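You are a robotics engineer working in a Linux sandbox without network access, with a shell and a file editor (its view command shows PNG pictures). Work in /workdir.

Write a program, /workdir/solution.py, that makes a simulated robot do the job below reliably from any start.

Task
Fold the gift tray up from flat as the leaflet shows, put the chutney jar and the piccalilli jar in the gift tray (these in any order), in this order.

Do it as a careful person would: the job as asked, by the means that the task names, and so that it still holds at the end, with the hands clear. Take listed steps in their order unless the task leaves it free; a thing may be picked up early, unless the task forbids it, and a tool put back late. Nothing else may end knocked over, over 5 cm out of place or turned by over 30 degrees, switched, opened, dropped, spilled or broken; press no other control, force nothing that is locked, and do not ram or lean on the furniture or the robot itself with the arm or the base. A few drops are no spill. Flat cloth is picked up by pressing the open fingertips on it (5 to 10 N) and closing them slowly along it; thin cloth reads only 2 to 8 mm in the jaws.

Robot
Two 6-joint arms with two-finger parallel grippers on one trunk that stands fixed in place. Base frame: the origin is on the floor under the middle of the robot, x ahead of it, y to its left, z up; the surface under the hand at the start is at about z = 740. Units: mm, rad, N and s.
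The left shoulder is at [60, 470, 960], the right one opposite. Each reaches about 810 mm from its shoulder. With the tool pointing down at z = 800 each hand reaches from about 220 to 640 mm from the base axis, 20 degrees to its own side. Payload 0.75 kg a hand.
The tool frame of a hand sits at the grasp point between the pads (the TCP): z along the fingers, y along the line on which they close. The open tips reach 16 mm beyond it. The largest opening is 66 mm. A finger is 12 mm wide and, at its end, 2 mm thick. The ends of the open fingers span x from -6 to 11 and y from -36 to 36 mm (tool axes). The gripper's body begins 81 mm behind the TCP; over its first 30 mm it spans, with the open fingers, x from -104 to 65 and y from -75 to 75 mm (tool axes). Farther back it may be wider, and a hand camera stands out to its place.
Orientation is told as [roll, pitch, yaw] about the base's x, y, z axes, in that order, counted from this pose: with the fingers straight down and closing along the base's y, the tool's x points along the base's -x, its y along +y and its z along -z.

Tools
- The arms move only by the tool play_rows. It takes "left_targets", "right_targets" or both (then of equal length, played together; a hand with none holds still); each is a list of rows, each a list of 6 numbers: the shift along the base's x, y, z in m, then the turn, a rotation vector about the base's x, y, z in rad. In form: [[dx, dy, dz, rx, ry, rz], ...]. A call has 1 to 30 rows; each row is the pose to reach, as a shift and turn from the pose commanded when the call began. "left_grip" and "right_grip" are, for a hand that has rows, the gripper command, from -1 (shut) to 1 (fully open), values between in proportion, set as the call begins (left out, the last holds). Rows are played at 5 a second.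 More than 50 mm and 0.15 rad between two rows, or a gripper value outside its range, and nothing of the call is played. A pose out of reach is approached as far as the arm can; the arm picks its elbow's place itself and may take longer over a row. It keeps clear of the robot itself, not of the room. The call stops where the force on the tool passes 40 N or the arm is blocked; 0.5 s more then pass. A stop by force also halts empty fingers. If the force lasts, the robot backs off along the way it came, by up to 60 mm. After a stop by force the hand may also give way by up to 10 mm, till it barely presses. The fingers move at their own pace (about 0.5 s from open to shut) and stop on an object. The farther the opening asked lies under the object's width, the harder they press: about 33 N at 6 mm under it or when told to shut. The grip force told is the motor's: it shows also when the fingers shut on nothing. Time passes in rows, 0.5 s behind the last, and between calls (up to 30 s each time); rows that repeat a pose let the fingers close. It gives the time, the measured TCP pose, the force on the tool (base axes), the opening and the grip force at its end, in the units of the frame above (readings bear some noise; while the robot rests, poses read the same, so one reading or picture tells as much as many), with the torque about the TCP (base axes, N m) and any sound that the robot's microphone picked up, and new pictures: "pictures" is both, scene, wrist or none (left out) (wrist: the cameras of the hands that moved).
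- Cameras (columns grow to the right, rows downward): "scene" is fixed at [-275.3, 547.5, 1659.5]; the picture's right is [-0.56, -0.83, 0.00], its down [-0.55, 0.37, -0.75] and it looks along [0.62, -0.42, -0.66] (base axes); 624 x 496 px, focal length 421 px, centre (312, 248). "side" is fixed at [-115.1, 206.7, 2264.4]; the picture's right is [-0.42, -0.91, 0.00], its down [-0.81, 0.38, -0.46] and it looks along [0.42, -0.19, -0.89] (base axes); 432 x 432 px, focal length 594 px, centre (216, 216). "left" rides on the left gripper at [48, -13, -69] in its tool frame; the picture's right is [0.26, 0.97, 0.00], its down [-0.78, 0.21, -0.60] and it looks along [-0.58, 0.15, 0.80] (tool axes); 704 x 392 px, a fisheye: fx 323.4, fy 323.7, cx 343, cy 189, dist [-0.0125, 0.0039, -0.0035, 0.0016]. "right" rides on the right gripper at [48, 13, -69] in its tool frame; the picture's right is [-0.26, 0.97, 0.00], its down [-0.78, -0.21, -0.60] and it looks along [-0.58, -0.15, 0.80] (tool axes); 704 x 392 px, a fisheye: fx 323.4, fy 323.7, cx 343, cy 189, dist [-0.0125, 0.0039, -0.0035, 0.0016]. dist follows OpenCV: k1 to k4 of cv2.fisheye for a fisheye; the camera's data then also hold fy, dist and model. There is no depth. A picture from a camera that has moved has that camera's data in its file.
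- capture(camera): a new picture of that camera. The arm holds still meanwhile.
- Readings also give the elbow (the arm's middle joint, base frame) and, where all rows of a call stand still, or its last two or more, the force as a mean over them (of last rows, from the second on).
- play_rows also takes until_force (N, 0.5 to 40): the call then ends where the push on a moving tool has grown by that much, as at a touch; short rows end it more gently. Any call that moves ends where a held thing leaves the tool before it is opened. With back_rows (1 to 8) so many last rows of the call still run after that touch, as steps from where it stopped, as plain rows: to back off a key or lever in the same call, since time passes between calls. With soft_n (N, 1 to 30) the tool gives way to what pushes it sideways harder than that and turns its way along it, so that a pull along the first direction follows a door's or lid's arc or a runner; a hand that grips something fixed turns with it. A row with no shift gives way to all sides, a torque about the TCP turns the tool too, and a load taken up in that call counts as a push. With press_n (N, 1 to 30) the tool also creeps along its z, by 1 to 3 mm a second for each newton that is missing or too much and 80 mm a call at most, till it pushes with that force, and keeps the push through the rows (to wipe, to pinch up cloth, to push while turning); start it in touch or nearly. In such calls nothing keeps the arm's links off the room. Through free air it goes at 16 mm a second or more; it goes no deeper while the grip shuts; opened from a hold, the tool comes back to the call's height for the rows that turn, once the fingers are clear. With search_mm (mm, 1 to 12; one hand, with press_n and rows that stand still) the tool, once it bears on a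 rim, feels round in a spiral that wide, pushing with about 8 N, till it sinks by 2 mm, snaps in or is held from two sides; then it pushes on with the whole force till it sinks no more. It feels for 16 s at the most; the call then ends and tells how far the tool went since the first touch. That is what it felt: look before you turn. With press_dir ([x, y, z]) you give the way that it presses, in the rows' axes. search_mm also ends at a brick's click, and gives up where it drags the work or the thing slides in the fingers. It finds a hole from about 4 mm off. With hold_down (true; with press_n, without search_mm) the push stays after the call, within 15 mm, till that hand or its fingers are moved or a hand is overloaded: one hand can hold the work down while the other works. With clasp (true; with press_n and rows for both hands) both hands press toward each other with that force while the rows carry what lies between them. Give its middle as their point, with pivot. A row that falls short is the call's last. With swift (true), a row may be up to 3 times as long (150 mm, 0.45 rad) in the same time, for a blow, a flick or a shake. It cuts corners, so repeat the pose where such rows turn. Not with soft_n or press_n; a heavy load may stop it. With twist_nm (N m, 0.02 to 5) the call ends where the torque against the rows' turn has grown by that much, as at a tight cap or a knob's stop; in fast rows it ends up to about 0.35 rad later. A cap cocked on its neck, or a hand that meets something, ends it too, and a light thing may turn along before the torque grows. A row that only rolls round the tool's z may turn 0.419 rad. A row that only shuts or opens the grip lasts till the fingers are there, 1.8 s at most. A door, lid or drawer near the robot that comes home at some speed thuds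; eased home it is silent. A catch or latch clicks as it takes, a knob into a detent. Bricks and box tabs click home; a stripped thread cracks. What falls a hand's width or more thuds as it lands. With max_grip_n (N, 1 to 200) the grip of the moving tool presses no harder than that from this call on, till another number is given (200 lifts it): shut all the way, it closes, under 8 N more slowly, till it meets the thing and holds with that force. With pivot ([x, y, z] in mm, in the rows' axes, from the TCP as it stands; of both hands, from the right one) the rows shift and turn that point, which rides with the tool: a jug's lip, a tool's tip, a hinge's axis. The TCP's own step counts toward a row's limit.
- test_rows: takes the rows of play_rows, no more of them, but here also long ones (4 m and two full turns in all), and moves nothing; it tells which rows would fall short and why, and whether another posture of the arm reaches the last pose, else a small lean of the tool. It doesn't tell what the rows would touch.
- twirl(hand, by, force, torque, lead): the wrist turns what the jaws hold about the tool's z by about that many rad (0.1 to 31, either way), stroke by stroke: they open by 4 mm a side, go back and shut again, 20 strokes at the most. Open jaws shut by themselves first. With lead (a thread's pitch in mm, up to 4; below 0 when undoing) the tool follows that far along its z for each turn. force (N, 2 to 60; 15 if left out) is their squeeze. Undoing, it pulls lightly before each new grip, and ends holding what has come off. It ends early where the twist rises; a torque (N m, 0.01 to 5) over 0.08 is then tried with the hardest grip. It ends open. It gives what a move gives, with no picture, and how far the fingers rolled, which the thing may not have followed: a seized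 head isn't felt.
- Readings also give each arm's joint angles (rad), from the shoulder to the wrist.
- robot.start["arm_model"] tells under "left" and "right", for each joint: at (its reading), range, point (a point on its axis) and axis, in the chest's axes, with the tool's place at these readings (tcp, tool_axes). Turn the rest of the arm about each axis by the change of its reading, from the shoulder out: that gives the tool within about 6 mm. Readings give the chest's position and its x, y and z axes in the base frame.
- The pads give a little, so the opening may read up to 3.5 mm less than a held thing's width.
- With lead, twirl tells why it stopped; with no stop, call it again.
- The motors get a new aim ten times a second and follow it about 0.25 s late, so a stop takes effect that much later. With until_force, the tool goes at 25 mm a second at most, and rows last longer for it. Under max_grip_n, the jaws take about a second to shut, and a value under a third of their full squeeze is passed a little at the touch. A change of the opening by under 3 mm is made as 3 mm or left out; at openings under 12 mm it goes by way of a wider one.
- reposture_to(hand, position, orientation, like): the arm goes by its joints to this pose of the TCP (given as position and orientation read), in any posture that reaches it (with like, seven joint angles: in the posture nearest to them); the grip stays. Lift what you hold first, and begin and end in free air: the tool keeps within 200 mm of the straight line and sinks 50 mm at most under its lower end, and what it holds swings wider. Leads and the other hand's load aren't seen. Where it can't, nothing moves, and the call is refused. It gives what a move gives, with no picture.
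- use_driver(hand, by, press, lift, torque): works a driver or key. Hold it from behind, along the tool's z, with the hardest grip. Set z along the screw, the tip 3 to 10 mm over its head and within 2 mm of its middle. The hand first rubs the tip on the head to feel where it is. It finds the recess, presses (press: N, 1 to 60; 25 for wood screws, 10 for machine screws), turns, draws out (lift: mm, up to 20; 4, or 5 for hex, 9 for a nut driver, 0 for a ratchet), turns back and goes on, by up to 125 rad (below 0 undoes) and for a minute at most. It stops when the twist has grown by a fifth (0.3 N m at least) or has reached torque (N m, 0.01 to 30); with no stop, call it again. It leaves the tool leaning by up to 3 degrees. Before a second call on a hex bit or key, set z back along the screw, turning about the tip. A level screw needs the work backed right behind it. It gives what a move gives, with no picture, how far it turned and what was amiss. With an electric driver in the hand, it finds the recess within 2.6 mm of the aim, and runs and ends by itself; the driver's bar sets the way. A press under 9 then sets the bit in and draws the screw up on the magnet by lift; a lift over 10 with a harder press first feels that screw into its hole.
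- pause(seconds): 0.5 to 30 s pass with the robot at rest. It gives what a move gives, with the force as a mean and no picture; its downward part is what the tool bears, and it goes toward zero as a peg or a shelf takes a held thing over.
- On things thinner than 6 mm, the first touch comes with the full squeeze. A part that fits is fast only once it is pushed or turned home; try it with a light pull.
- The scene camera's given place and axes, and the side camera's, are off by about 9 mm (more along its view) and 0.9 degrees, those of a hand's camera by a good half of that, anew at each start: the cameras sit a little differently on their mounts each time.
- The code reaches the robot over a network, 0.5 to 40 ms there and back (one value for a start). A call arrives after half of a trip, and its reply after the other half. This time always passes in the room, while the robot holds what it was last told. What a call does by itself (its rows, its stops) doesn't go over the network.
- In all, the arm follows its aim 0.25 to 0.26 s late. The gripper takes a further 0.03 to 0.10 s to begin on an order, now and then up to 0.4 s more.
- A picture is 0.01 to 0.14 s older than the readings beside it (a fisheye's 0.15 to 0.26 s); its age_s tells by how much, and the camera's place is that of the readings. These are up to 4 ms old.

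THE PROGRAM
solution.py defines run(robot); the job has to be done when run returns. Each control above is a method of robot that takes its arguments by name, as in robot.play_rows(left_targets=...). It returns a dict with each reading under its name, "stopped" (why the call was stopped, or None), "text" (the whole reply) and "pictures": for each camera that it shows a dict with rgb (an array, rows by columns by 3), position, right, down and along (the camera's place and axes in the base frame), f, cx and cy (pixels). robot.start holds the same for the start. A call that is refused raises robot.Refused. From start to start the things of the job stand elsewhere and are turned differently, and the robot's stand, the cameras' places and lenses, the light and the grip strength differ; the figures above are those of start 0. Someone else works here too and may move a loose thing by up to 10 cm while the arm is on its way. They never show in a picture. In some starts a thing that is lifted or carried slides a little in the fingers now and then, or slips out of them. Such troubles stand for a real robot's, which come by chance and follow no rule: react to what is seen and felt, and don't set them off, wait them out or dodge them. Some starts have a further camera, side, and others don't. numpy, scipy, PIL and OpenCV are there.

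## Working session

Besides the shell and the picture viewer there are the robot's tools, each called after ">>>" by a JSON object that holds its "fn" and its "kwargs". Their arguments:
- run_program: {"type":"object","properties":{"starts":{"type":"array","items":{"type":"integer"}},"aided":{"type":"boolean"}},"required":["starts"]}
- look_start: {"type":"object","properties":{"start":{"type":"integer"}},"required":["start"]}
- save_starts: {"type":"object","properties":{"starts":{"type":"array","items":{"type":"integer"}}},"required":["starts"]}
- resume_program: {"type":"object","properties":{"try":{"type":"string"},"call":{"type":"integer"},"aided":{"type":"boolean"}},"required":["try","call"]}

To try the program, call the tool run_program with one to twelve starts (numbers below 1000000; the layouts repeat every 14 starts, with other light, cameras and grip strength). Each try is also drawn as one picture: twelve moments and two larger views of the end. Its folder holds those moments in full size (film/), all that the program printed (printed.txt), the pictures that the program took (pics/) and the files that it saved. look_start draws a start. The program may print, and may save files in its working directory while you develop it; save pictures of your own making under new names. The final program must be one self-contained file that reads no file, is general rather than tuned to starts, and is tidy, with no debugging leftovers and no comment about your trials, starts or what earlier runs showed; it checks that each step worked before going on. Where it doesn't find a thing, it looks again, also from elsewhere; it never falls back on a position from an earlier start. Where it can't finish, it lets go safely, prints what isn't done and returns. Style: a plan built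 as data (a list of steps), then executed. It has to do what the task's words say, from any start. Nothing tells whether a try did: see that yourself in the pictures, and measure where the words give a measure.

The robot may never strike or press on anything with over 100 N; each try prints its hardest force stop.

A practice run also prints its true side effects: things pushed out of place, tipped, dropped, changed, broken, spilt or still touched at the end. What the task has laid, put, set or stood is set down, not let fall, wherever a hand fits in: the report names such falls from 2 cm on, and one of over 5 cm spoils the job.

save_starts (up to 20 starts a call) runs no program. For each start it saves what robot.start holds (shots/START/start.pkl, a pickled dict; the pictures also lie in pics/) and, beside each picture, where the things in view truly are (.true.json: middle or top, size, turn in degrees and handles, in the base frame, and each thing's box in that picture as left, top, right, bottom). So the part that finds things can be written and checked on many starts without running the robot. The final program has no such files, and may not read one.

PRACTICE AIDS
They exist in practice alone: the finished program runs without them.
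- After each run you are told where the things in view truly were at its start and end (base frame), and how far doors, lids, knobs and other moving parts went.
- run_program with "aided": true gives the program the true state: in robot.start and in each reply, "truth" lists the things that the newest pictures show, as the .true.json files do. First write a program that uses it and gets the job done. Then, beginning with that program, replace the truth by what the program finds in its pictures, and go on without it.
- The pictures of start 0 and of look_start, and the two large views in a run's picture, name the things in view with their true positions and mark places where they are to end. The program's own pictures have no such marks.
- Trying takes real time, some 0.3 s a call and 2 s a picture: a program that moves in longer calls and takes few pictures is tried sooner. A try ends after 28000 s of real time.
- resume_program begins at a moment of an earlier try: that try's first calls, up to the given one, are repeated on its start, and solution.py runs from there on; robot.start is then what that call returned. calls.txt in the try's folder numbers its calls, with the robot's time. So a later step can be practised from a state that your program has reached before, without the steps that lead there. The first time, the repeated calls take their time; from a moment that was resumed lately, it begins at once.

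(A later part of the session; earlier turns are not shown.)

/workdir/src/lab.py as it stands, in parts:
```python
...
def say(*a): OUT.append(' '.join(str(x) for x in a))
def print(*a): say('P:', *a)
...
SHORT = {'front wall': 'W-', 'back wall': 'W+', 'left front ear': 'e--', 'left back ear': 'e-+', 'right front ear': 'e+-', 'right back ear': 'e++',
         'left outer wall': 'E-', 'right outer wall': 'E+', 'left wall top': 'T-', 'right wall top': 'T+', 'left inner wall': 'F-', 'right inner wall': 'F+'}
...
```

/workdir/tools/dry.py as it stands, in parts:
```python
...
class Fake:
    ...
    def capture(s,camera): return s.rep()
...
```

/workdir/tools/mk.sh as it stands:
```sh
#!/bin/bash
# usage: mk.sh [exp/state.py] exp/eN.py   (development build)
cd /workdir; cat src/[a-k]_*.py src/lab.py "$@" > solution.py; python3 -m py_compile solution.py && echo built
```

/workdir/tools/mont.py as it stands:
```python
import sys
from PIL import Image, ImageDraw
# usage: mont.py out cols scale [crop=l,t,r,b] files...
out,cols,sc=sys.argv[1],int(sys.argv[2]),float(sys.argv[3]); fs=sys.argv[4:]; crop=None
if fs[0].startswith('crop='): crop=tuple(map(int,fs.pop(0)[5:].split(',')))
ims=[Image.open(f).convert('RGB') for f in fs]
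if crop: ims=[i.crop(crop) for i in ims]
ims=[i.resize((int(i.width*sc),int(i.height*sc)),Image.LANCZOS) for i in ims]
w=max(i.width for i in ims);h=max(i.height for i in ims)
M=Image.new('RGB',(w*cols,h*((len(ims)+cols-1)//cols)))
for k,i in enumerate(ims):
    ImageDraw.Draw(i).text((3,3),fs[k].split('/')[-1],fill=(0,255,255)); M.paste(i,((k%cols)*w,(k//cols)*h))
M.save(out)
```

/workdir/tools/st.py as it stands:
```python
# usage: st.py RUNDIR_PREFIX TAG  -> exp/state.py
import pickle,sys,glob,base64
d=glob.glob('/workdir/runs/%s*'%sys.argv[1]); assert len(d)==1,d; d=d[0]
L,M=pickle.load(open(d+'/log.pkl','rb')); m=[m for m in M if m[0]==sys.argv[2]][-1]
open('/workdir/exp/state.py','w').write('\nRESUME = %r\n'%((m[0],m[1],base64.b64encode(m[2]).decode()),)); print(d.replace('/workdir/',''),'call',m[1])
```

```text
truly, parts that move: gift tray right back ear turns from 90 (shut) to 0 (open) degrees: -0 at the start, -27 to 156.3 on the way, 91.9 at the end; gift tray right outer wall turns from 90 (shut) to 0 (open) degrees: 0 at the start, -0.2 to 61.8 on the way, 23.8 at the end; gift tray right wall top turns from 90 (shut) to 0 (open) degrees: -0 at the start, -0 to 7.7 on the way, 0.4 at the end; gift tray right inner wall turns from 90 (shut) to 0 (open) degrees: -0 at the start, -0.4 to 42.4 on the way, 16.6 at the end; gift tray back wall turns from 90 (shut) to 0 (open) degrees: -0 at the start, -0 to 148.5 on the way, 75 at the end; gift tray right front ear turns from 90 (shut) to 0 (open) degrees: -0 at the start, -23.5 to 157.9 on the way, 93 at the end; gift tray front wall turns from 90 (shut) to 0 (open) degrees: -0 at the start, -0.1 to 147.3 on the way, 82.8 at the end; gift tray left front ear turns from 90 (shut) to 0 (open) degrees: -0 at the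 start, -23.5 to 157.7 on the way, 90.4 at the end
find the flat tray
find the jars
clear the right jar out of the way
turn a long wall to the right hand
lift the edge of the long wall on the right
raise the long wall on the right
turn a long wall to the left hand
lift the edge of the long wall on the left
lift the edge of the long wall on the left
raise the long wall on the left
turn the tray's ends to the hands
lift the edge of the flap on the right
lift the edge of the flap on the left
fold in the ears on the right
fold in the ears on the left
square the long walls
lift the end on the right
lift the end on the left
roll over and lock the end on the right
  stopped in row 2 (left hand): the force on the tool passed its limit at 40 N (the readings are from after the stop); the commanded pose is now the measured one
roll over and lock the end on the right
roll over and lock the end on the right
Not done: roll over and lock the end on the right; roll over and lock the end on the left; put the left jar in the tray; put the right jar in the tray

start 121: the program ran to its end; ended at 557 s after 226 calls; force stops 0; side effects: none; picture: runs/043_start121/film.png
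truly, at the start (base frame, mm): gift tray middle [444.0, -152.0, 741.0], turned 81.0 degrees; chutney jar middle [536.0, 233.0, 762.0], turned 99.0 degrees; gift tray inside top [440.0, -152.0, 742.0], turned 81.0 degrees; piccalilli jar middle [327.0, -512.0, 762.0], turned -21.0 degrees; gift tray left back ear middle [348.0, -247.0, 741.0], turned to 0.0 degrees (shut 90.0, open 0.0); gift tray left inner wall middle [419.0, -319.0, 741.0], turned to -0.0 degrees (shut 90.0, open 0.0); gift tray left wall top middle [423.0, -291.0, 741.0], turned to -0.0 degrees (shut 90.0, open 0.0); gift tray left outer wall middle [427.0, -263.0, 741.0], turned to 0.0 degrees (shut 90.0, open 0.0); gift tray left front ear middle [507.0, -271.0, 741.0], turned to -0.0 degrees (shut 90.0, open 0.0); gift tray back wall middle [363.0, -140.0, 741.0], turned to -0.0 degrees (shut 90.0, open 0.0); gift tray right back ear middle [381.0, -34.0, 741.0], turned to -0.0 degrees (shut 90.0, open 0.0); gift tray front wall middle [526.0, -165.0, 741.0], turned to -0.0 degrees (shut 90.0, open 0.0); gift tray right inner wall middle [470.0, 14.0, 741.0], turned to -0.0 degrees (shut 90.0, open 0.0); gift tray right wall top middle [466.0, -14.0, 741.0], turned to -0.0 degrees (shut 90.0, open 0.0); gift tray right outer wall middle [462.0, -42.0, 741.0], turned to 0.0 degrees (shut 90.0, open 0.0); gift tray right front ear middle [540.0, -58.0, 741.0], turned to -0.0 degrees (shut 90.0, open 0.0)
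truly, at the end (base frame, mm): gift tray middle [377.0, -7.0, 741.0], turned -89.0 degrees; chutney jar middle [372.0, 27.0, 764.0], turned 37.0 degrees; gift tray inside top [381.0, -7.0, 742.0], turned -89.0 degrees; piccalilli jar middle [376.0, -45.0, 764.0], turned 79.0 degrees; gift tray right wall top middle [378.0, -90.0, 793.0], turned to 89.6 degrees (shut 90.0, open 0.0); gift tray left wall top middle [376.0, 77.0, 793.0], turned to 89.9 degrees (shut 90.0, open 0.0); gift tray right outer wall middle [378.0, -93.0, 767.0], turned to 89.5 degrees (shut 90.0, open 0.0); gift tray right inner wall middle [377.0, -88.0, 767.0], turned to 90.5 degrees (shut 90.0, open 0.0); gift tray right front ear middle [346.0, -91.0, 766.0], turned to 89.5 degrees (shut 90.0, open 0.0); gift tray right back ear middle [409.0, -90.0, 766.0], turned to 89.5 degrees (shut 90.0, open 0.0); gift tray left outer wall middle [376.0, 79.0, 767.0], turned to 89.5 degrees (shut 90.0, open 0.0); gift tray left inner wall middle [376.0, 75.0, 767.0], turned to 90.5 degrees (shut 90.0, open 0.0); gift tray left front ear middle [344.0, 77.0, 766.0], turned to 89.5 degrees (shut 90.0, open 0.0); gift tray left back ear middle [408.0, 77.0, 766.0], turned to 89.5 degrees (shut 90.0, open 0.0); gift tray front wall middle [320.0, -7.0, 767.0], turned to 89.5 degrees (shut 90.0, open 0.0); gift tray back wall middle [433.0, -6.0, 767.0], turned to 89.4 degrees (shut 90.0, open 0.0)
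truly, parts that move: gift tray left back ear turns from 90 (shut) to 0 (open) degrees: 0 at the start, -27.3 to 158.9 on the way, 89.5 at the end; gift tray left inner wall turns from 90 (shut) to 0 (open) degrees: -0 at the start, -0.1 to 105.8 on the way, 90.5 at the end; gift tray left wall top turns from 90 (shut) to 0 (open) degrees: -0 at the start, -0 to 101.3 on the way, 89.9 at the end; gift tray left outer wall turns from 90 (shut) to 0 (open) degrees: 0 at the start, -0.2 to 90.6 on the way, 89.5 at the end; gift tray left front ear turns from 90 (shut) to 0 (open) degrees: -0 at the start, -28 to 161.5 on the way, 89.5 at the end; gift tray back wall turns from 90 (shut) to 0 (open) degrees: -0 at the start, -0 to 148.6 on the way, 89.4 at the end; gift tray right back ear turns from 90 (shut) to 0 (open) degrees: -0 at the start, -27.3 to 159.4 on the way, 89.5 at the end; gift tray front wall turns from 90 (shut) to 0 (open) degrees: -0 at the start, -0 to 150 on the way, 89.5 at the end
find the flat tray
find the jars
turn a long wall to the right hand
turn a long wall to the right hand
lift the edge of the long wall on the right
lift the edge of the long wall on the right
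raise the long wall on the right
turn a long wall to the left hand
lift the edge of the long wall on the left
raise the long wall on the left
turn the tray's ends to the hands
lift the edge of the flap on the right
lift the edge of the flap on the left
fold in the ears on the right
fold in the ears on the left
square the long walls
lift the end on the right
lift the end on the left
roll over and lock the end on the right
roll over and lock the end on the left
put the left jar in the tray
put the right jar in the tray
The tray is folded and holds both jars.

start 122: the program ran to its end; ended at 639 s after 273 calls; force stops 1, the hardest at 40 N; side effects: none; picture: runs/043_start122/film.png
truly, at the start (base frame, mm): gift tray middle [372.0, -108.0, 741.0], turned -106.0 degrees; chutney jar middle [372.0, 233.0, 762.0], turned 124.0 degrees; gift tray inside top [376.0, -109.0, 742.0], turned -106.0 degrees; piccalilli jar middle [422.0, -309.0, 762.0], turned -175.0 degrees; gift tray right outer wall middle [342.0, -216.0, 741.0], turned to 0.0 degrees (shut 90.0, open 0.0); gift tray right wall top middle [334.0, -243.0, 741.0], turned to -0.0 degrees (shut 90.0, open 0.0); gift tray right inner wall middle [326.0, -270.0, 741.0], turned to -0.0 degrees (shut 90.0, open 0.0); gift tray right back ear middle [420.0, -234.0, 741.0], turned to -0.0 degrees (shut 90.0, open 0.0); gift tray left front ear middle [324.0, 17.0, 741.0], turned to -0.0 degrees (shut 90.0, open 0.0); gift tray right front ear middle [265.0, -190.0, 741.0], turned to -0.0 degrees (shut 90.0, open 0.0); gift tray left inner wall middle [417.0, 54.0, 741.0], turned to -0.0 degrees (shut 90.0, open 0.0); gift tray left wall top middle [410.0, 27.0, 741.0], turned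 to -0.0 degrees (shut 90.0, open 0.0); gift tray left outer wall middle [402.0, 0.0, 741.0], turned to 0.0 degrees (shut 90.0, open 0.0); gift tray back wall middle [451.0, -131.0, 741.0], turned to -0.0 degrees (shut 90.0, open 0.0); gift tray front wall middle [293.0, -86.0, 741.0], turned to -0.0 degrees (shut 90.0, open 0.0); gift tray left back ear middle [478.0, -26.0, 741.0], turned to 0.0 degrees (shut 90.0, open 0.0)
truly, at the end (base frame, mm): gift tray middle [378.0, -4.0, 741.0], turned 89.0 degrees; chutney jar middle [379.0, 27.0, 764.0], turned 51.0 degrees; gift tray inside top [374.0, -4.0, 742.0], turned 89.0 degrees; piccalilli jar middle [375.0, -37.0, 764.0], turned -94.0 degrees; gift tray left wall top middle [376.0, -88.0, 793.0], turned to 90.7 degrees (shut 90.0, open 0.0); gift tray right wall top middle [380.0, 80.0, 793.0], turned to 90.1 degrees (shut 90.0, open 0.0); gift tray left outer wall middle [376.0, -90.0, 767.0], turned to 89.5 degrees (shut 90.0, open 0.0); gift tray left inner wall middle [376.0, -85.0, 767.0], turned to 89.3 degrees (shut 90.0, open 0.0); gift tray right outer wall middle [380.0, 82.0, 767.0], turned to 89.5 degrees (shut 90.0, open 0.0); gift tray left back ear middle [344.0, -87.0, 766.0], turned to 89.5 degrees (shut 90.0, open 0.0); gift tray left front ear middle [408.0, -88.0, 766.0], turned to 89.5 degrees (shut 90.0, open 0.0); gift tray right inner wall middle [380.0, 77.0, 767.0], turned to 90.3 degrees (shut 90.0, open 0.0); gift tray right back ear middle [348.0, 80.0, 766.0], turned to 89.5 degrees (shut 90.0, open 0.0); gift tray right front ear middle [412.0, 79.0, 766.0], turned to 89.5 degrees (shut 90.0, open 0.0); gift tray back wall middle [322.0, -3.0, 767.0], turned to 89.4 degrees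 (shut 90.0, open 0.0); gift tray front wall middle [434.0, -5.0, 767.0], turned to 89.4 degrees (shut 90.0, open 0.0)
truly, parts that move: gift tray right outer wall turns from 90 (shut) to 0 (open) degrees: 0 at the start, -0.2 to 90.6 on the way, 89.5 at the end; gift tray right wall top turns from 90 (shut) to 0 (open) degrees: -0 at the start, -0 to 103.6 on the way, 90.1 at the end; gift tray right inner wall turns from 90 (shut) to 0 (open) degrees: -0 at the start, -0.6 to 106.3 on the way, 90.3 at the end; gift tray right back ear turns from 90 (shut) to 0 (open) degrees: -0 at the start, -26.2 to 156.8 on the way, 89.5 at the end; gift tray left front ear turns from 90 (shut) to 0 (open) degrees: -0 at the start, -27.4 to 156.8 on the way, 89.5 at the end; gift tray right front ear turns from 90 (shut) to 0 (open) degrees: -0 at the start, -27.4 to 159.2 on the way, 89.5 at the end; gift tray left inner wall turns from 90 (shut) to 0 (open) degrees: -0 at the start, -0.2 to 107.3 on the way, 89.3 at the end; gift tray left wall top turns from 90 (shut) to 0 (open) degrees: -0 at the start, -0 to 101.5 on the way, 90.7 at the end
find the flat tray
find the jars
clear the left jar out of the way
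  the fingers shut on nothing
clear the left jar out of the way
clear the right jar out of the way
turn a long wall to the right hand
turn a long wall to the right hand
lift the edge of the long wall on the right
raise the long wall on the right
turn a long wall to the left hand
lift the edge of the long wall on the left
lift the edge of the long wall on the left
  stopped in row 2 (left hand): the force on the tool passed its limit at 40 N (the readings are from after the stop); the commanded pose is now the measured one
raise the long wall on the left
turn the tray's ends to the hands
lift the edge of the flap on the right
lift the edge of the flap on the left
fold in the ears on the right
fold in the ears on the left
fold in the ears on the left
fold in the ears on the left
square the long walls
lift the end on the right
lift the end on the left
roll over and lock the end on the right
roll over and lock the end on the left
put the left jar in the tray
put the right jar in the tray
The tray is folded and holds both jars.

start 123: the program ran to its end; ended at 571 s after 236 calls; force stops 0; side effects: none; picture: runs/043_start123/film.png
truly, at the start (base frame, mm): gift tray middle [401.0, -32.0, 741.0], turned 16.0 degrees; chutney jar middle [456.0, 213.0, 762.0], turned 161.0 degrees; gift tray inside top [400.0, -28.0, 742.0], turned 16.0 degrees; piccalilli jar middle [236.0, -280.0, 762.0], turned -87.0 degrees; gift tray left front ear middle [320.0, -139.0, 741.0], turned to -0.0 degrees (shut 90.0, open 0.0); gift tray front wall middle [424.0, -111.0, 741.0], turned to -0.0 degrees (shut 90.0, open 0.0); gift tray left outer wall middle [294.0, -63.0, 741.0], turned to 0.0 degrees (shut 90.0, open 0.0); gift tray back wall middle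 [379.0, 47.0, 741.0], turned to -0.0 degrees (shut 90.0, open 0.0); gift tray left wall top middle [267.0, -71.0, 741.0], turned to -0.0 degrees (shut 90.0, open 0.0); gift tray left inner wall middle [240.0, -78.0, 741.0], turned to -0.0 degrees (shut 90.0, open 0.0); gift tray left back ear middle [276.0, 16.0, 741.0], turned to 0.0 degrees (shut 90.0, open 0.0); gift tray right front ear middle [527.0, -79.0, 741.0], turned to -0.0 degrees (shut 90.0, open 0.0); gift tray right back ear middle [483.0, 76.0, 741.0], turned to -0.0 degrees (shut 90.0, open 0.0); gift tray right outer wall middle [509.0, -1.0, 741.0], turned to 0.0 degrees (shut 90.0, open 0.0); gift tray right wall top middle [536.0, 7.0, 741.0], turned to -0.0 degrees (shut 90.0, open 0.0); gift tray right inner wall middle [563.0, 15.0, 741.0], turned to -0.0 degrees (shut 90.0, open 0.0)
truly, at the end (base frame, mm): gift tray middle [380.0, -8.0, 741.0], turned -89.0 degrees; chutney jar middle [378.0, 27.0, 764.0], turned 80.0 degrees; gift tray inside top [384.0, -8.0, 742.0], turned -89.0 degrees; piccalilli jar middle [379.0, -45.0, 764.0], turned -178.0 degrees; gift tray right wall top middle [381.0, -92.0, 793.0], turned to 88.3 degrees (shut 90.0, open 0.0); gift tray left wall top middle [379.0, 76.0, 793.0], turned to 89.4 degrees (shut 90.0, open 0.0); gift tray right outer wall middle [381.0, -94.0, 767.0], turned to 89.5 degrees (shut 90.0, open 0.0); gift tray right inner wall middle [381.0, -89.0, 768.0], turned to 91.8 degrees (shut 90.0, open 0.0); gift tray right front ear middle [349.0, -92.0, 766.0], turned to 89.5 degrees (shut 90.0, open 0.0); gift tray right back ear middle [413.0, -91.0, 766.0], turned to 89.5 degrees (shut 90.0, open 0.0); gift tray left outer wall middle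 [379.0, 78.0, 767.0], turned to 89.5 degrees (shut 90.0, open 0.0); gift tray left inner wall middle [379.0, 73.0, 767.0], turned to 91.0 degrees (shut 90.0, open 0.0); gift tray left front ear middle [347.0, 75.0, 766.0], turned to 89.5 degrees (shut 90.0, open 0.0); gift tray left back ear middle [410.0, 76.0, 766.0], turned to 89.5 degrees (shut 90.0, open 0.0); gift tray front wall middle [324.0, -9.0, 767.0], turned to 89.3 degrees (shut 90.0, open 0.0); gift tray back wall middle [436.0, -7.0, 767.0], turned to 89.3 degrees (shut 90.0, open 0.0)
truly, parts that move: gift tray left front ear turns from 90 (shut) to 0 (open) degrees: -0 at the start, -21.9 to 155 on the way, 89.5 at the end; gift tray front wall turns from 90 (shut) to 0 (open) degrees: -0 at the start, -0.1 to 146.8 on the way, 89.3 at the end; gift tray left outer wall turns from 90 (shut) to 0 (open) degrees: 0 at the start, -0.2 to 90.6 on the way, 89.5 at the end; gift tray back wall turns from 90 (shut) to 0 (open) degrees: -0 at the start, -0.1 to 148.3 on the way, 89.3 at the end; gift tray left wall top turns from 90 (shut) to 0 (open) degrees: -0 at the start, -0 to 103 on the way, 89.4 at the end; gift tray left inner wall turns from 90 (shut) to 0 (open) degrees: -0 at the start, -0.6 to 107.1 on the way, 91 at the end; gift tray left back ear turns from 90 (shut) to 0 (open) degrees: 0 at the start, -26.4 to 159.3 on the way, 89.5 at the end; gift tray right front ear turns from 90 (shut) to 0 (open) degrees: -0 at the start, -21.9 to 156.6 on the way, 89.5 at the end
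find the flat tray
find the jars
clear the left jar out of the way
turn a long wall to the right hand
lift the edge of the long wall on the right
raise the long wall on the right
turn a long wall to the left hand
lift the edge of the long wall on the left
lift the edge of the long wall on the left
raise the long wall on the left
turn the tray's ends to the hands
lift the edge of the flap on the right
lift the edge of the flap on the left
fold in the ears on the right
fold in the ears on the left
square the long walls
lift the end on the right
lift the end on the left
roll over and lock the end on the right
roll over and lock the end on the left
put the left jar in the tray
put the right jar in the tray
The tray is folded and holds both jars.

start 124: the program ran to its end; ended at 597 s after 249 calls; force stops 0; side effects: none; picture: runs/043_start124/film.png
truly, at the start (base frame, mm): gift tray middle [429.0, -76.0, 741.0], turned 133.0 degrees; chutney jar middle [446.0, 249.0, 762.0], turned 146.0 degrees; gift tray inside top [426.0, -78.0, 742.0], turned 133.0 degrees; piccalilli jar middle [391.0, -287.0, 762.0], turned -11.0 degrees; gift tray right inner wall middle [314.0, 47.0, 741.0], turned to -0.0 degrees (shut 90.0, open 0.0); gift tray right wall top middle [333.0, 27.0, 741.0], turned to -0.0 degrees (shut 90.0, open 0.0); gift tray right front ear middle [414.0, 58.0, 741.0], turned to -0.0 degrees (shut 90.0, open 0.0); gift tray right outer wall middle [352.0, 6.0, 741.0], turned to 0.0 degrees (shut 90.0, open 0.0); gift tray back wall middle [369.0, -132.0, 741.0], turned to -0.0 degrees (shut 90.0, open 0.0); gift tray left back ear middle [443.0, -209.0, 741.0], turned to 0.0 degrees (shut 90.0, open 0.0); gift tray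 right back ear middle [296.0, -52.0, 741.0], turned to -0.0 degrees (shut 90.0, open 0.0); gift tray front wall middle [489.0, -20.0, 741.0], turned to -0.0 degrees (shut 90.0, open 0.0); gift tray left outer wall middle [505.0, -158.0, 741.0], turned to 0.0 degrees (shut 90.0, open 0.0); gift tray left wall top middle [524.0, -178.0, 741.0], turned to -0.0 degrees (shut 90.0, open 0.0); gift tray left inner wall middle [543.0, -199.0, 741.0], turned to -0.0 degrees (shut 90.0, open 0.0); gift tray left front ear middle [561.0, -100.0, 741.0], turned to -0.0 degrees (shut 90.0, open 0.0)
truly, at the end (base frame, mm): gift tray middle [381.0, 4.0, 741.0], turned 88.0 degrees; chutney jar middle [380.0, 38.0, 764.0], turned 61.0 degrees; gift tray inside top [377.0, 4.0, 742.0], turned 88.0 degrees; piccalilli jar middle [375.0, -30.0, 764.0], turned 69.0 degrees; gift tray left wall top middle [378.0, -80.0, 793.0], turned to 88.9 degrees (shut 90.0, open 0.0); gift tray right wall top middle [383.0, 88.0, 793.0], turned to 88.6 degrees (shut 90.0, open 0.0); gift tray left outer wall middle [378.0, -82.0, 767.0], turned to 89.5 degrees (shut 90.0, open 0.0); gift tray left inner wall middle [379.0, -77.0, 767.0], turned to 91.2 degrees (shut 90.0, open 0.0); gift tray right outer wall middle [383.0, 90.0, 767.0], turned to 89.5 degrees (shut 90.0, open 0.0); gift tray left back ear middle [347.0, -79.0, 766.0], turned to 89.5 degrees (shut 90.0, open 0.0); gift tray left front ear middle [410.0, -80.0, 765.0], turned to 89.5 degrees (shut 90.0, open 0.0); gift tray right inner wall middle [383.0, 85.0, 768.0], turned to 91.8 degrees (shut 90.0, open 0.0); gift tray right back ear middle [351.0, 89.0, 766.0], turned to 89.5 degrees (shut 90.0, open 0.0); gift tray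 right front ear middle [415.0, 87.0, 765.0], turned to 89.5 degrees (shut 90.0, open 0.0); gift tray front wall middle [437.0, 3.0, 767.0], turned to 89.9 degrees (shut 90.0, open 0.0); gift tray back wall middle [324.0, 6.0, 767.0], turned to 89.1 degrees (shut 90.0, open 0.0)
truly, parts that move: gift tray right inner wall turns from 90 (shut) to 0 (open) degrees: -0 at the start, -0.8 to 107.1 on the way, 91.8 at the end; gift tray right wall top turns from 90 (shut) to 0 (open) degrees: -0 at the start, -0 to 102.9 on the way, 88.6 at the end; gift tray right front ear turns from 90 (shut) to 0 (open) degrees: -0 at the start, -28.1 to 155.3 on the way, 89.5 at the end; gift tray right outer wall turns from 90 (shut) to 0 (open) degrees: 0 at the start, -0.2 to 90.6 on the way, 89.5 at the end; gift tray back wall turns from 90 (shut) to 0 (open) degrees: -0 at the start, -0.1 to 149.8 on the way, 89.1 at the end; gift tray left back ear turns from 90 (shut) to 0 (open) degrees: 0 at the start, -27.7 to 155 on the way, 89.5 at the end; gift tray right back ear turns from 90 (shut) to 0 (open) degrees: -0 at the start, -27.7 to 165.2 on the way, 89.5 at the end; gift tray front wall turns from 90 (shut) to 0 (open) degrees: -0 at the start, -0.1 to 150.1 on the way, 89.9 at the end
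find the flat tray
find the jars
clear the left jar out of the way
clear the right jar out of the way
turn a long wall to the right hand
turn a long wall to the right hand
turn a long wall to the right hand
lift the edge of the long wall on the right
raise the long wall on the right
turn a long wall to the left hand
lift the edge of the long wall on the left
raise the long wall on the left
turn the tray's ends to the hands
lift the edge of the flap on the right
lift the edge of the flap on the left
fold in the ears on the right
fold in the ears on the left
square the long walls
lift the end on the right
lift the end on the left
roll over and lock the end on the right
roll over and lock the end on the left
put the left jar in the tray
put the right jar in the tray
The tray is folded and holds both jars.

start 125: the program ran to its end; ended at 570 s after 242 calls; force stops 0; side effects: none; picture: runs/043_start125/film.png
truly, at the start (base frame, mm): gift tray middle [499.0, 17.0, 741.0], turned -71.0 degrees; chutney jar middle [514.0, 251.0, 762.0], turned -79.0 degrees; gift tray inside top [503.0, 18.0, 742.0], turned -71.0 degrees; piccalilli jar middle [313.0, -286.0, 762.0], turned -16.0 degrees; gift tray right front ear middle [458.0, -111.0, 741.0], turned to -0.0 degrees (shut 90.0, open 0.0); gift tray front wall middle [421.0, -9.0, 741.0], turned to -0.0 degrees (shut 90.0, open 0.0); gift tray left front ear middle [388.0, 94.0, 741.0], turned to -0.0 degrees (shut 90.0, open 0.0); gift tray left inner wall middle [445.0, 176.0, 741.0], turned to -0.0 degrees (shut 90.0, open 0.0); gift tray left wall top middle [454.0, 150.0, 741.0], turned to -0.0 degrees (shut 90.0, open 0.0); gift tray left outer wall middle [463.0, 123.0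, 741.0], turned to 0.0 degrees (shut 90.0, open 0.0); gift tray right outer wall middle [535.0, -89.0, 741.0], turned to 0.0 degrees (shut 90.0, open 0.0); gift tray right wall top middle [544.0, -116.0, 741.0], turned to -0.0 degrees (shut 90.0, open 0.0); gift tray right inner wall middle [553.0, -142.0, 741.0], turned to -0.0 degrees (shut 90.0, open 0.0); gift tray left back ear middle [541.0, 145.0, 741.0], turned to 0.0 degrees (shut 90.0, open 0.0); gift tray right back ear middle [610.0, -59.0, 741.0], turned to -0.0 degrees (shut 90.0, open 0.0); gift tray back wall middle [577.0, 43.0, 741.0], turned to -0.0 degrees (shut 90.0, open 0.0)
truly, at the end (base frame, mm): gift tray middle [381.0, -7.0, 741.0], turned 91.0 degrees; chutney jar middle [379.0, 29.0, 764.0], turned -167.0 degrees; gift tray inside top [377.0, -7.0, 742.0], turned 91.0 degrees; piccalilli jar middle [377.0, -43.0, 764.0], turned 38.0 degrees; gift tray left wall top middle [382.0, -91.0, 793.0], turned to 89.4 degrees (shut 90.0, open 0.0); gift tray right wall top middle [379.0, 77.0, 793.0], turned to 88.6 degrees (shut 90.0, open 0.0); gift tray left outer wall middle [383.0, -93.0, 767.0], turned to 89.5 degrees (shut 90.0, open 0.0); gift tray left inner wall middle [382.0, -88.0, 767.0], turned to 90.6 degrees (shut 90.0, open 0.0); gift tray left back ear middle [351.0, -91.0, 766.0], turned to 89.5 degrees (shut 90.0, open 0.0); gift tray left front ear middle [414.0, -90.0, 765.0], turned to 89.5 degrees (shut 90.0, open 0.0); gift tray right outer wall middle [379.0, 79.0, 767.0], turned to 89.5 degrees (shut 90.0, open 0.0); gift tray right inner wall middle [379.0, 75.0, 768.0], turned to 91.8 degrees (shut 90.0, open 0.0); gift tray right back ear middle [347.0, 76.0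, 766.0], turned to 89.5 degrees (shut 90.0, open 0.0); gift tray right front ear middle [410.0, 77.0, 765.0], turned to 89.5 degrees (shut 90.0, open 0.0); gift tray back wall middle [324.0, -8.0, 767.0], turned to 89.2 degrees (shut 90.0, open 0.0); gift tray front wall middle [436.0, -6.0, 767.0], turned to 90.6 degrees (shut 90.0, open 0.0)
truly, parts that move: gift tray right front ear turns from 90 (shut) to 0 (open) degrees: -0 at the start, -34.8 to 157.8 on the way, 89.5 at the end; gift tray front wall turns from 90 (shut) to 0 (open) degrees: -0 at the start, -0 to 151.4 on the way, 90.6 at the end; gift tray left front ear turns from 90 (shut) to 0 (open) degrees: -0 at the start, -34.8 to 156.8 on the way, 89.5 at the end; gift tray left inner wall turns from 90 (shut) to 0 (open) degrees: -0 at the start, -0.6 to 106.6 on the way, 90.6 at the end; gift tray left wall top turns from 90 (shut) to 0 (open) degrees: -0 at the start, -0 to 102.4 on the way, 89.4 at the end; gift tray left outer wall turns from 90 (shut) to 0 (open) degrees: 0 at the start, -0.2 to 90.6 on the way, 89.5 at the end; gift tray right outer wall turns from 90 (shut) to 0 (open) degrees: 0 at the start, -0.2 to 90.6 on the way, 89.5 at the end; gift tray right wall top turns from 90 (shut) to 0 (open) degrees: -0 at the start, -0 to 103.3 on the way, 88.6 at the end
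find the flat tray
find the jars
clear the left jar out of the way
clear the right jar out of the way
turn a long wall to the right hand
turn a long wall to the right hand
lift the edge of the long wall on the right
raise the long wall on the right
turn a long wall to the left hand
lift the edge of the long wall on the left
lift the edge of the long wall on the left
raise the long wall on the left
turn the tray's ends to the hands
lift the edge of the flap on the right
lift the edge of the flap on the left
fold in the ears on the right
fold in the ears on the left
square the long walls
lift the end on the right
lift the end on the left
roll over and lock the end on the right
roll over and lock the end on the left
put the left jar in the tray
put the right jar in the tray
The tray is folded and holds both jars.
```

```bash
cd /workdir
ls runs/043_start120/pics | grep png | tail -24 | tr '\n' ' '; sed -n 160,240p runs/043_start120/calls.txt | awk '{printf "%s:%s%s ", $1,$2,($4=="play_rows"?"":"("$4")")}'; ls runs/043_start120/film
```

```text
124_right.png 141_left.png 141_right.png 143_left.png 160_left.png 160_right.png 164_left.png 173_left.png 173_right.png 177_right.png 184_left.png 184_right.png 188_left.png 195_left.png 195_right.png 199_right.png 216_left.png 216_right.png 221_right.png 247_left.png 247_right.png 252_right.png 278_left.png 278_right.png 160:421.5 161:425.0 162:426.1 163:428.4 164:428.4(capture) 165:430.8 166:435.0 167:435.9 168:436.8 169:437.9 170:439.0 171:440.5 172:441.9 173:442.7 174:443.6 175:444.9 176:447.0 177:447.9 178:453.9 179:455.8 180:458.7 181:462.1 182:463.2 183:465.6 184:465.6(capture) 185:468.0 186:472.2 187:473.1 188:474.0 189:475.6 190:476.7 191:477.7 192:478.6 193:480.1 194:481.6 195:483.3 196:484.6 197:485.7 198:487.5 199:489.0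 200:491.5 201:492.8 202:493.9 203:495.6 204:497.2 205:499.7 206:501.0 207:501.9 208:503.8 209:506.8 210:510.6 211:511.7 212:513.8 213:513.8(capture) 214:516.4 215:520.5 216:521.4 217:522.3 218:523.4 219:524.5 220:525.5 221:526.4 222:527.9 223:529.4 224:531.8 225:533.1 226:534.2 227:535.9 228:537.4 229:540.4 230:541.8 231:542.9 232:544.6 233:546.1 234:548.6 235:549.9 236:551.0 237:553.1 238:556.0 00_0s.png
01_28s.png
02_49s.png
03_78s.png
04_118s.png
05_154s.png
06_196s.png
07_250s.png
08_314s.png
09_392s.png
10_462s.png
11_556s.png
```

View /workdir/runs/043_start120/film.png

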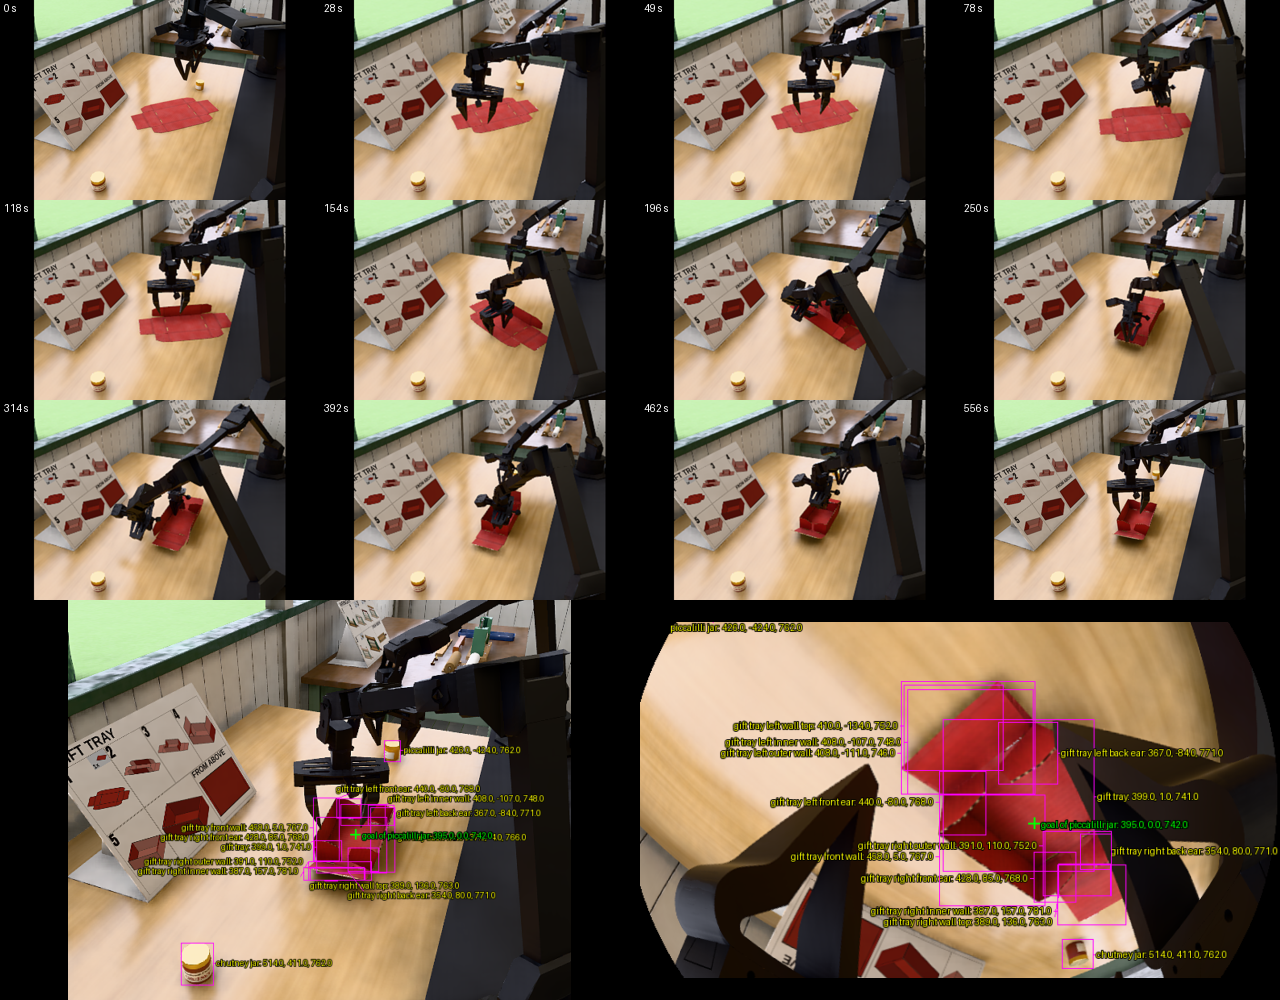

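```bash
cd /workdir; P=runs/043_start120/pics; python3 tools/mont.py /tmp/m.png 2 1.1 $P/195_right.png $P/199_right.png $P/216_right.png $P/216_left.png $P/221_right.png $P/247_right.png; sed -n 140,160p runs/043_start120/calls.txt | awk '{printf "%s:%s%s ", $1,$2,($4=="play_rows"?"":"("$4")")}'
```

```text
140:378.1 141:381.5 142:382.6 143:384.8 144:384.8(capture) 145:386.7 146:388.6 147:392.1 148:394.6 149:396.4 150:399.9 151:403.2 152:404.3 153:406.5 154:406.5(capture) 155:408.3 156:410.2 157:413.7 158:416.3 159:418.0 160:421.5 
```

View /tmp/m.png

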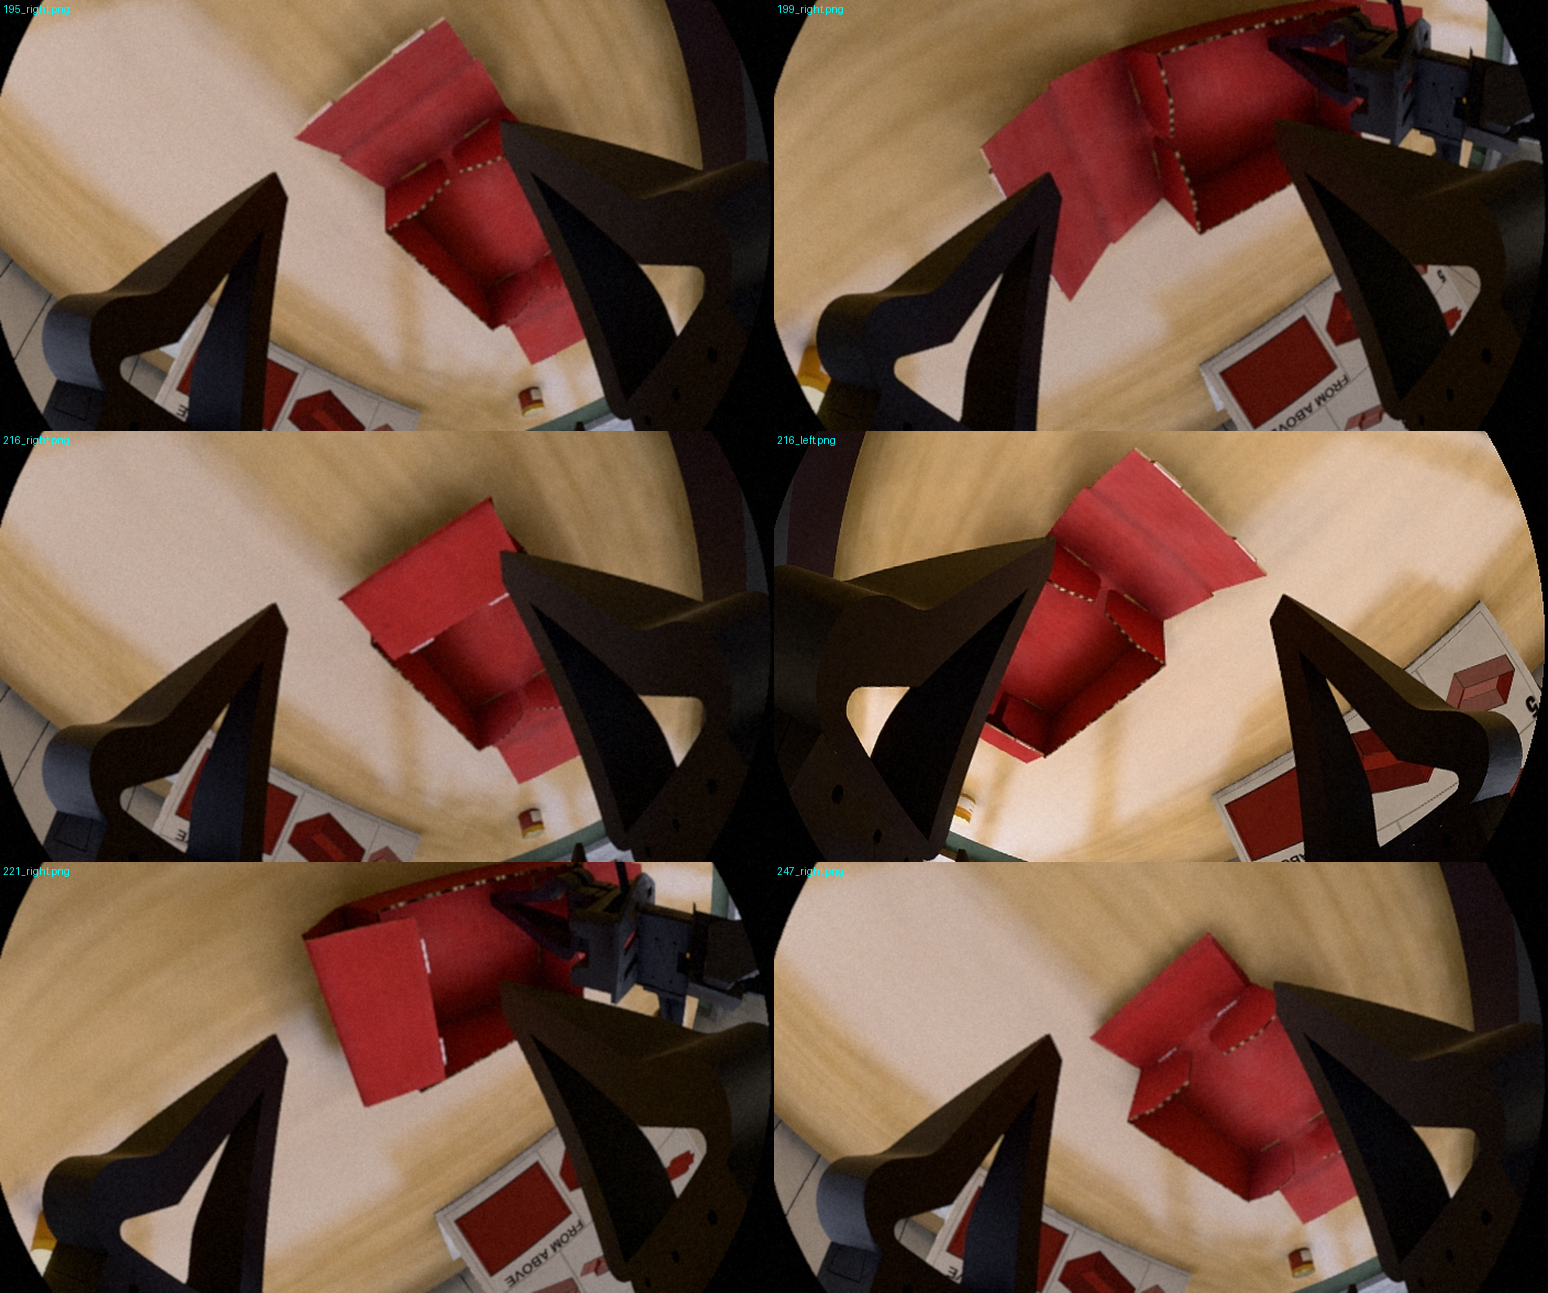

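```bash
cd /workdir; cat > tools/holder.py <<'E'
import sys,glob,pickle
import numpy as np
rows={'right':[], 'left':[]}
for d in sorted(sum([glob.glob('/workdir/runs/%s*'%p) for p in sys.argv[1:]],[])):
    try: L,M=pickle.load(open(d+'/log.pkl','rb'))
    except Exception: continue
    m={t:n for t,n,_ in M}
    for tag,nx,h,o in (('18','19','right','left'),('19','20','left','right')):
        if tag not in m: continue
        E=[e for e in L if m[tag]<e['n']<=m.get(nx,1e9) and e['name']=='play_rows'][2:14]
        rows[h].append([[e['r'][o+'_contact_force'],e['r'][h+'_contact_force'],[e['r'][h+'_gripper_width'],e['r'][h+'_grasp_force'],0]] for e in E])
np.set_printoptions(precision=0,suppress=True,linewidth=200)
for h,R in rows.items():
    R=np.array(R); print(h,R.shape)
    for i in range(R.shape[1]):
        n=np.linalg.norm(R[:,i,:2],axis=-1)
        print(i,'holder',R[:,i,0].mean(0),'sd',R[:,i,0].std(0),'max %.0f'%n[:,0].max(),' worker',R[:,i,1].mean(0),'sd',R[:,i,1].std(0),'max %.0f'%n[:,1].max(),' w,G',R[:,i,2,:2].mean(0),R[:,i,2,:2].max(0))
E
python3 tools/holder.py 034 035 036 038; python3 tools/st.py 038_start106 18; cat > exp/k5.py <<'E'

def run_exp(robot):
    say({k: v for k, v in robot.start.items() if k not in ('pictures', 'truth', 'arm_model', 'text') and ('force' in k or 'posit' in k or 'width' in k or 'stop' in k)})
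    r = robot.capture(camera='scene'); T = {t['name'].replace('gift tray ', ''): t for t in r['truth']}
    say(' '.join('%s %.1f' % (SHORT[n], T[n]['now']) for n in SHORT if n in T), T['gift tray'])
    robot.capture(camera='left'); robot.capture(camera='right'); say('.')
_run = run_exp
E
tools/mk.sh exp/k5.py
```

```text
right (28, 12, 3, 3)
0 holder [ 2. -6. 20.] sd [2. 2. 2.] max 25  worker [ 4.  3. -2.] sd [1. 1. 1.] max 7  w,G [66.  0.] [66.  0.]
1 holder [ 2. -5. 19.] sd [2. 2. 2.] max 24  worker [1. 0. 2.] sd [1. 0. 0.] max 3  w,G [50.  0.] [50.  0.]
2 holder [ 2. -5. 20.] sd [2. 2. 2.] max 25  worker [-4. -4.  3.] sd [1. 1. 0.] max 9  w,G [50.  0.] [50.  1.]
3 holder [ 2. -5. 20.] sd [1. 2. 2.] max 24  worker [-5. -5.  3.] sd [1. 1. 1.] max 9  w,G [40.  0.] [40.  0.]
4 holder [ 2. -5. 20.] sd [1. 2. 1.] max 24  worker [-5. -5.  3.] sd [1. 1. 0.] max 8  w,G [32.  0.] [32.  1.]
5 holder [ 2. -5. 20.] sd [1. 2. 2.] max 25  worker [-5. -6.  2.] sd [1. 1. 1.] max 9  w,G [32.  0.] [32.  1.]
6 holder [ 2. -5. 20.] sd [1. 2. 2.] max 26  worker [-5. -5.  2.] sd [1. 1. 0.] max 10  w,G [30.  0.] [32.  1.]
7 holder [ 2. -4. 20.] sd [1. 2. 2.] max 26  worker [1. 1. 3.] sd [1. 1. 1.] max 6  w,G [22.  1.] [23.  1.]
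8 holder [ 2. -4. 20.] sd [1. 2. 3.] max 25  worker [5. 7. 0.] sd [2. 3. 1.] max 14  w,G [16. 10.] [17. 14.]
9 holder [ 1. -4. 20.] sd [1. 2. 4.] max 25  worker [4. 6. 1.] sd [1. 2. 1.] max 12  w,G [ 6. 26.] [14. 34.]
10 holder [ 1. -4. 20.] sd [1. 2. 4.] max 26  worker [ 3.  5. -0.] sd [2. 2. 2.] max 10  w,G [6. 8.] [ 6. 33.]
11 holder [ 2. -4. 20.] sd [1. 2. 4.] max 24  worker [-1. -0.  8.] sd [2. 2. 2.] max 11  w,G [6. 6.] [6. 7.]
left (28, 12, 3, 3)
0 holder [ 2.  5. 19.] sd [2. 3. 2.] max 23  worker [ 4. -3. -1.] sd [1. 1. 1.] max 7  w,G [66.  0.] [66.  0.]
1 holder [ 2.  5. 20.] sd [2. 2. 2.] max 23  worker [ 1. -0.  2.] sd [1. 0. 0.] max 3  w,G [50.  0.] [50.  0.]
2 holder [ 2.  4. 20.] sd [2. 2. 2.] max 24  worker [-5.  5.  4.] sd [1. 1. 1.] max 9  w,G [50.  0.] [50.  1.]
3 holder [ 2.  4. 20.] sd [2. 2. 2.] max 23  worker [-5.  5.  3.] sd [1. 1. 1.] max 8  w,G [40.  0.] [40.  1.]
4 holder [ 2.  4. 20.] sd [2. 2. 1.] max 23  worker [-5.  5.  2.] sd [1. 1. 1.] max 8  w,G [32.  0.] [32.  1.]
5 holder [ 2.  4. 20.] sd [1. 2. 2.] max 24  worker [-5.  6.  2.] sd [1. 1. 0.] max 10  w,G [32.  0.] [32.  1.]
6 holder [ 2.  4. 20.] sd [1. 2. 2.] max 24  worker [-5.  6.  2.] sd [1. 1. 1.] max 10  w,G [29.  0.] [32.  1.]
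7 holder [ 1.  4. 21.] sd [1. 2. 2.] max 24  worker [ 1. -1.  3.] sd [1. 1. 1.] max 5  w,G [21.  0.] [23.  1.]
8 holder [ 1.  4. 21.] sd [1. 2. 2.] max 23  worker [ 5. -7.  0.] sd [2. 2. 1.] max 12  w,G [16. 10.] [17. 13.]
9 holder [ 1.  3. 22.] sd [1. 2. 2.] max 25  worker [ 4. -5.  1.] sd [2. 2. 1.] max 11  w,G [ 6. 27.] [15. 34.]
10 holder [ 1.  3. 21.] sd [1. 2. 2.] max 24  worker [ 3. -5.  0.] sd [2. 2. 2.] max 11  w,G [6. 7.] [14.  8.]
11 holder [ 2.  4. 21.] sd [1. 2. 2.] max 24  worker [-1.  0.  9.] sd [1. 1. 1.] max 11  w,G [7. 5.] [15.  7.]
runs/038_start106 call 160
built
```

>>> {"fn": "resume_program", "kwargs": {"try": "043_start120", "call": 170, "aided": true}}

```text
start 120: the program ran to its end; ended at 439 s after 3 calls; force stops 0; side effects: gifttray is still touched; gifttray left inner is still touched; picture: runs/044_start120/film.png
truly, at the start (base frame, mm): gift tray middle [422.0, -53.0, 741.0], turned -137.0 degrees; chutney jar middle [514.0, 411.0, 762.0], turned -145.0 degrees; gift tray inside top [425.0, -56.0, 742.0], turned -137.0 degrees; piccalilli jar middle [378.0, -318.0, 762.0], turned 91.0 degrees; gift tray right back ear middle [397.0, -185.0, 741.0], turned to -0.0 degrees (shut 90.0, open 0.0); gift tray right outer wall middle [340.0, -129.0, 741.0], turned to 0.0 degrees (shut 90.0, open 0.0); gift tray right wall top middle [319.0, -148.0, 741.0], turned to -0.0 degrees (shut 90.0, open 0.0); gift tray right inner wall middle [299.0, -167.0, 741.0], turned to -0.0 degrees (shut 90.0, open 0.0); gift tray back wall middle [478.0, -113.0, 741.0], turned to -0.0 degrees (shut 90.0, open 0.0); gift tray right front ear middle [288.0, -67.0, 741.0], turned to -0.0 degrees (shut 90.0, open 0.0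); gift tray front wall middle [366.0, 7.0, 741.0], turned to -0.0 degrees (shut 90.0, open 0.0); gift tray left front ear middle [446.0, 79.0, 741.0], turned to -0.0 degrees (shut 90.0, open 0.0); gift tray left back ear middle [556.0, -39.0, 741.0], turned to 0.0 degrees (shut 90.0, open 0.0); gift tray left outer wall middle [504.0, 23.0, 741.0], turned to 0.0 degrees (shut 90.0, open 0.0); gift tray left wall top middle [525.0, 42.0, 741.0], turned to -0.0 degrees (shut 90.0, open 0.0); gift tray left inner wall middle [545.0, 61.0, 741.0], turned to -0.0 degrees (shut 90.0, open 0.0)
truly, at the end (base frame, mm): gift tray middle [382.0, -3.0, 741.0], turned 89.0 degrees; chutney jar middle [514.0, 411.0, 762.0], turned -145.0 degrees; gift tray inside top [378.0, -3.0, 742.0], turned 89.0 degrees; piccalilli jar middle [426.0, -424.0, 762.0], turned 91.0 degrees; gift tray left front ear middle [412.0, -87.0, 766.0], turned to 89.9 degrees (shut 90.0, open 0.0); gift tray left inner wall middle [380.0, -69.0, 773.0], turned to 47.3 degrees (shut 90.0, open 0.0); gift tray left wall top middle [380.0, -88.0, 793.0], turned to 94.6 degrees (shut 90.0, open 0.0); gift tray left outer wall middle [380.0, -90.0, 767.0], turned to 88.6 degrees (shut 90.0, open 0.0); gift tray back wall middle [325.0, -2.0, 767.0], turned to 89.1 degrees (shut 90.0, open 0.0); gift tray right back ear middle [351.0, 80.0, 766.0], turned to 92.6 degrees (shut 90.0, open 0.0); gift tray left back ear middle [348.0, -86.0, 766.0], turned to 89.8 degrees (shut 90.0, open 0.0); gift tray right front ear middle [415.0, 78.0, 766.0], turned to 93.6 degrees (shut 90.0, open 0.0); gift tray front wall middle [438.0, -4.0, 767.0], turned to 88.4 degrees (shut 90.0, open 0.0); gift tray right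 outer wall middle [384.0, 106.0, 753.0], turned to 27.3 degrees (shut 90.0, open 0.0); gift tray right wall top middle [384.0, 131.0, 766.0], turned to 1.3 degrees (shut 90.0, open 0.0); gift tray right inner wall middle [384.0, 151.0, 786.0], turned to 17.6 degrees (shut 90.0, open 0.0)
truly, parts that move: gift tray right back ear turns from 90 (shut) to 0 (open) degrees: -0 at the start, -27 to 156.3 on the way, 92.6 at the end; gift tray right outer wall turns from 90 (shut) to 0 (open) degrees: 0 at the start, -0.2 to 61.8 on the way, 27.3 at the end; gift tray right wall top turns from 90 (shut) to 0 (open) degrees: -0 at the start, -0 to 7.7 on the way, 1.3 at the end; gift tray right inner wall turns from 90 (shut) to 0 (open) degrees: -0 at the start, -0.4 to 42.4 on the way, 17.6 at the end; gift tray back wall turns from 90 (shut) to 0 (open) degrees: -0 at the start, -0 to 148.5 on the way, 89.1 at the end; gift tray right front ear turns from 90 (shut) to 0 (open) degrees: -0 at the start, -23.5 to 157.9 on the way, 93.6 at the end; gift tray front wall turns from 90 (shut) to 0 (open) degrees: -0 at the start, -0.1 to 147.3 on the way, 88.4 at the end; gift tray left front ear turns from 90 (shut) to 0 (open) degrees: -0 at the start, -23.5 to 157.7 on the way, 89.9 at the end
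.
```

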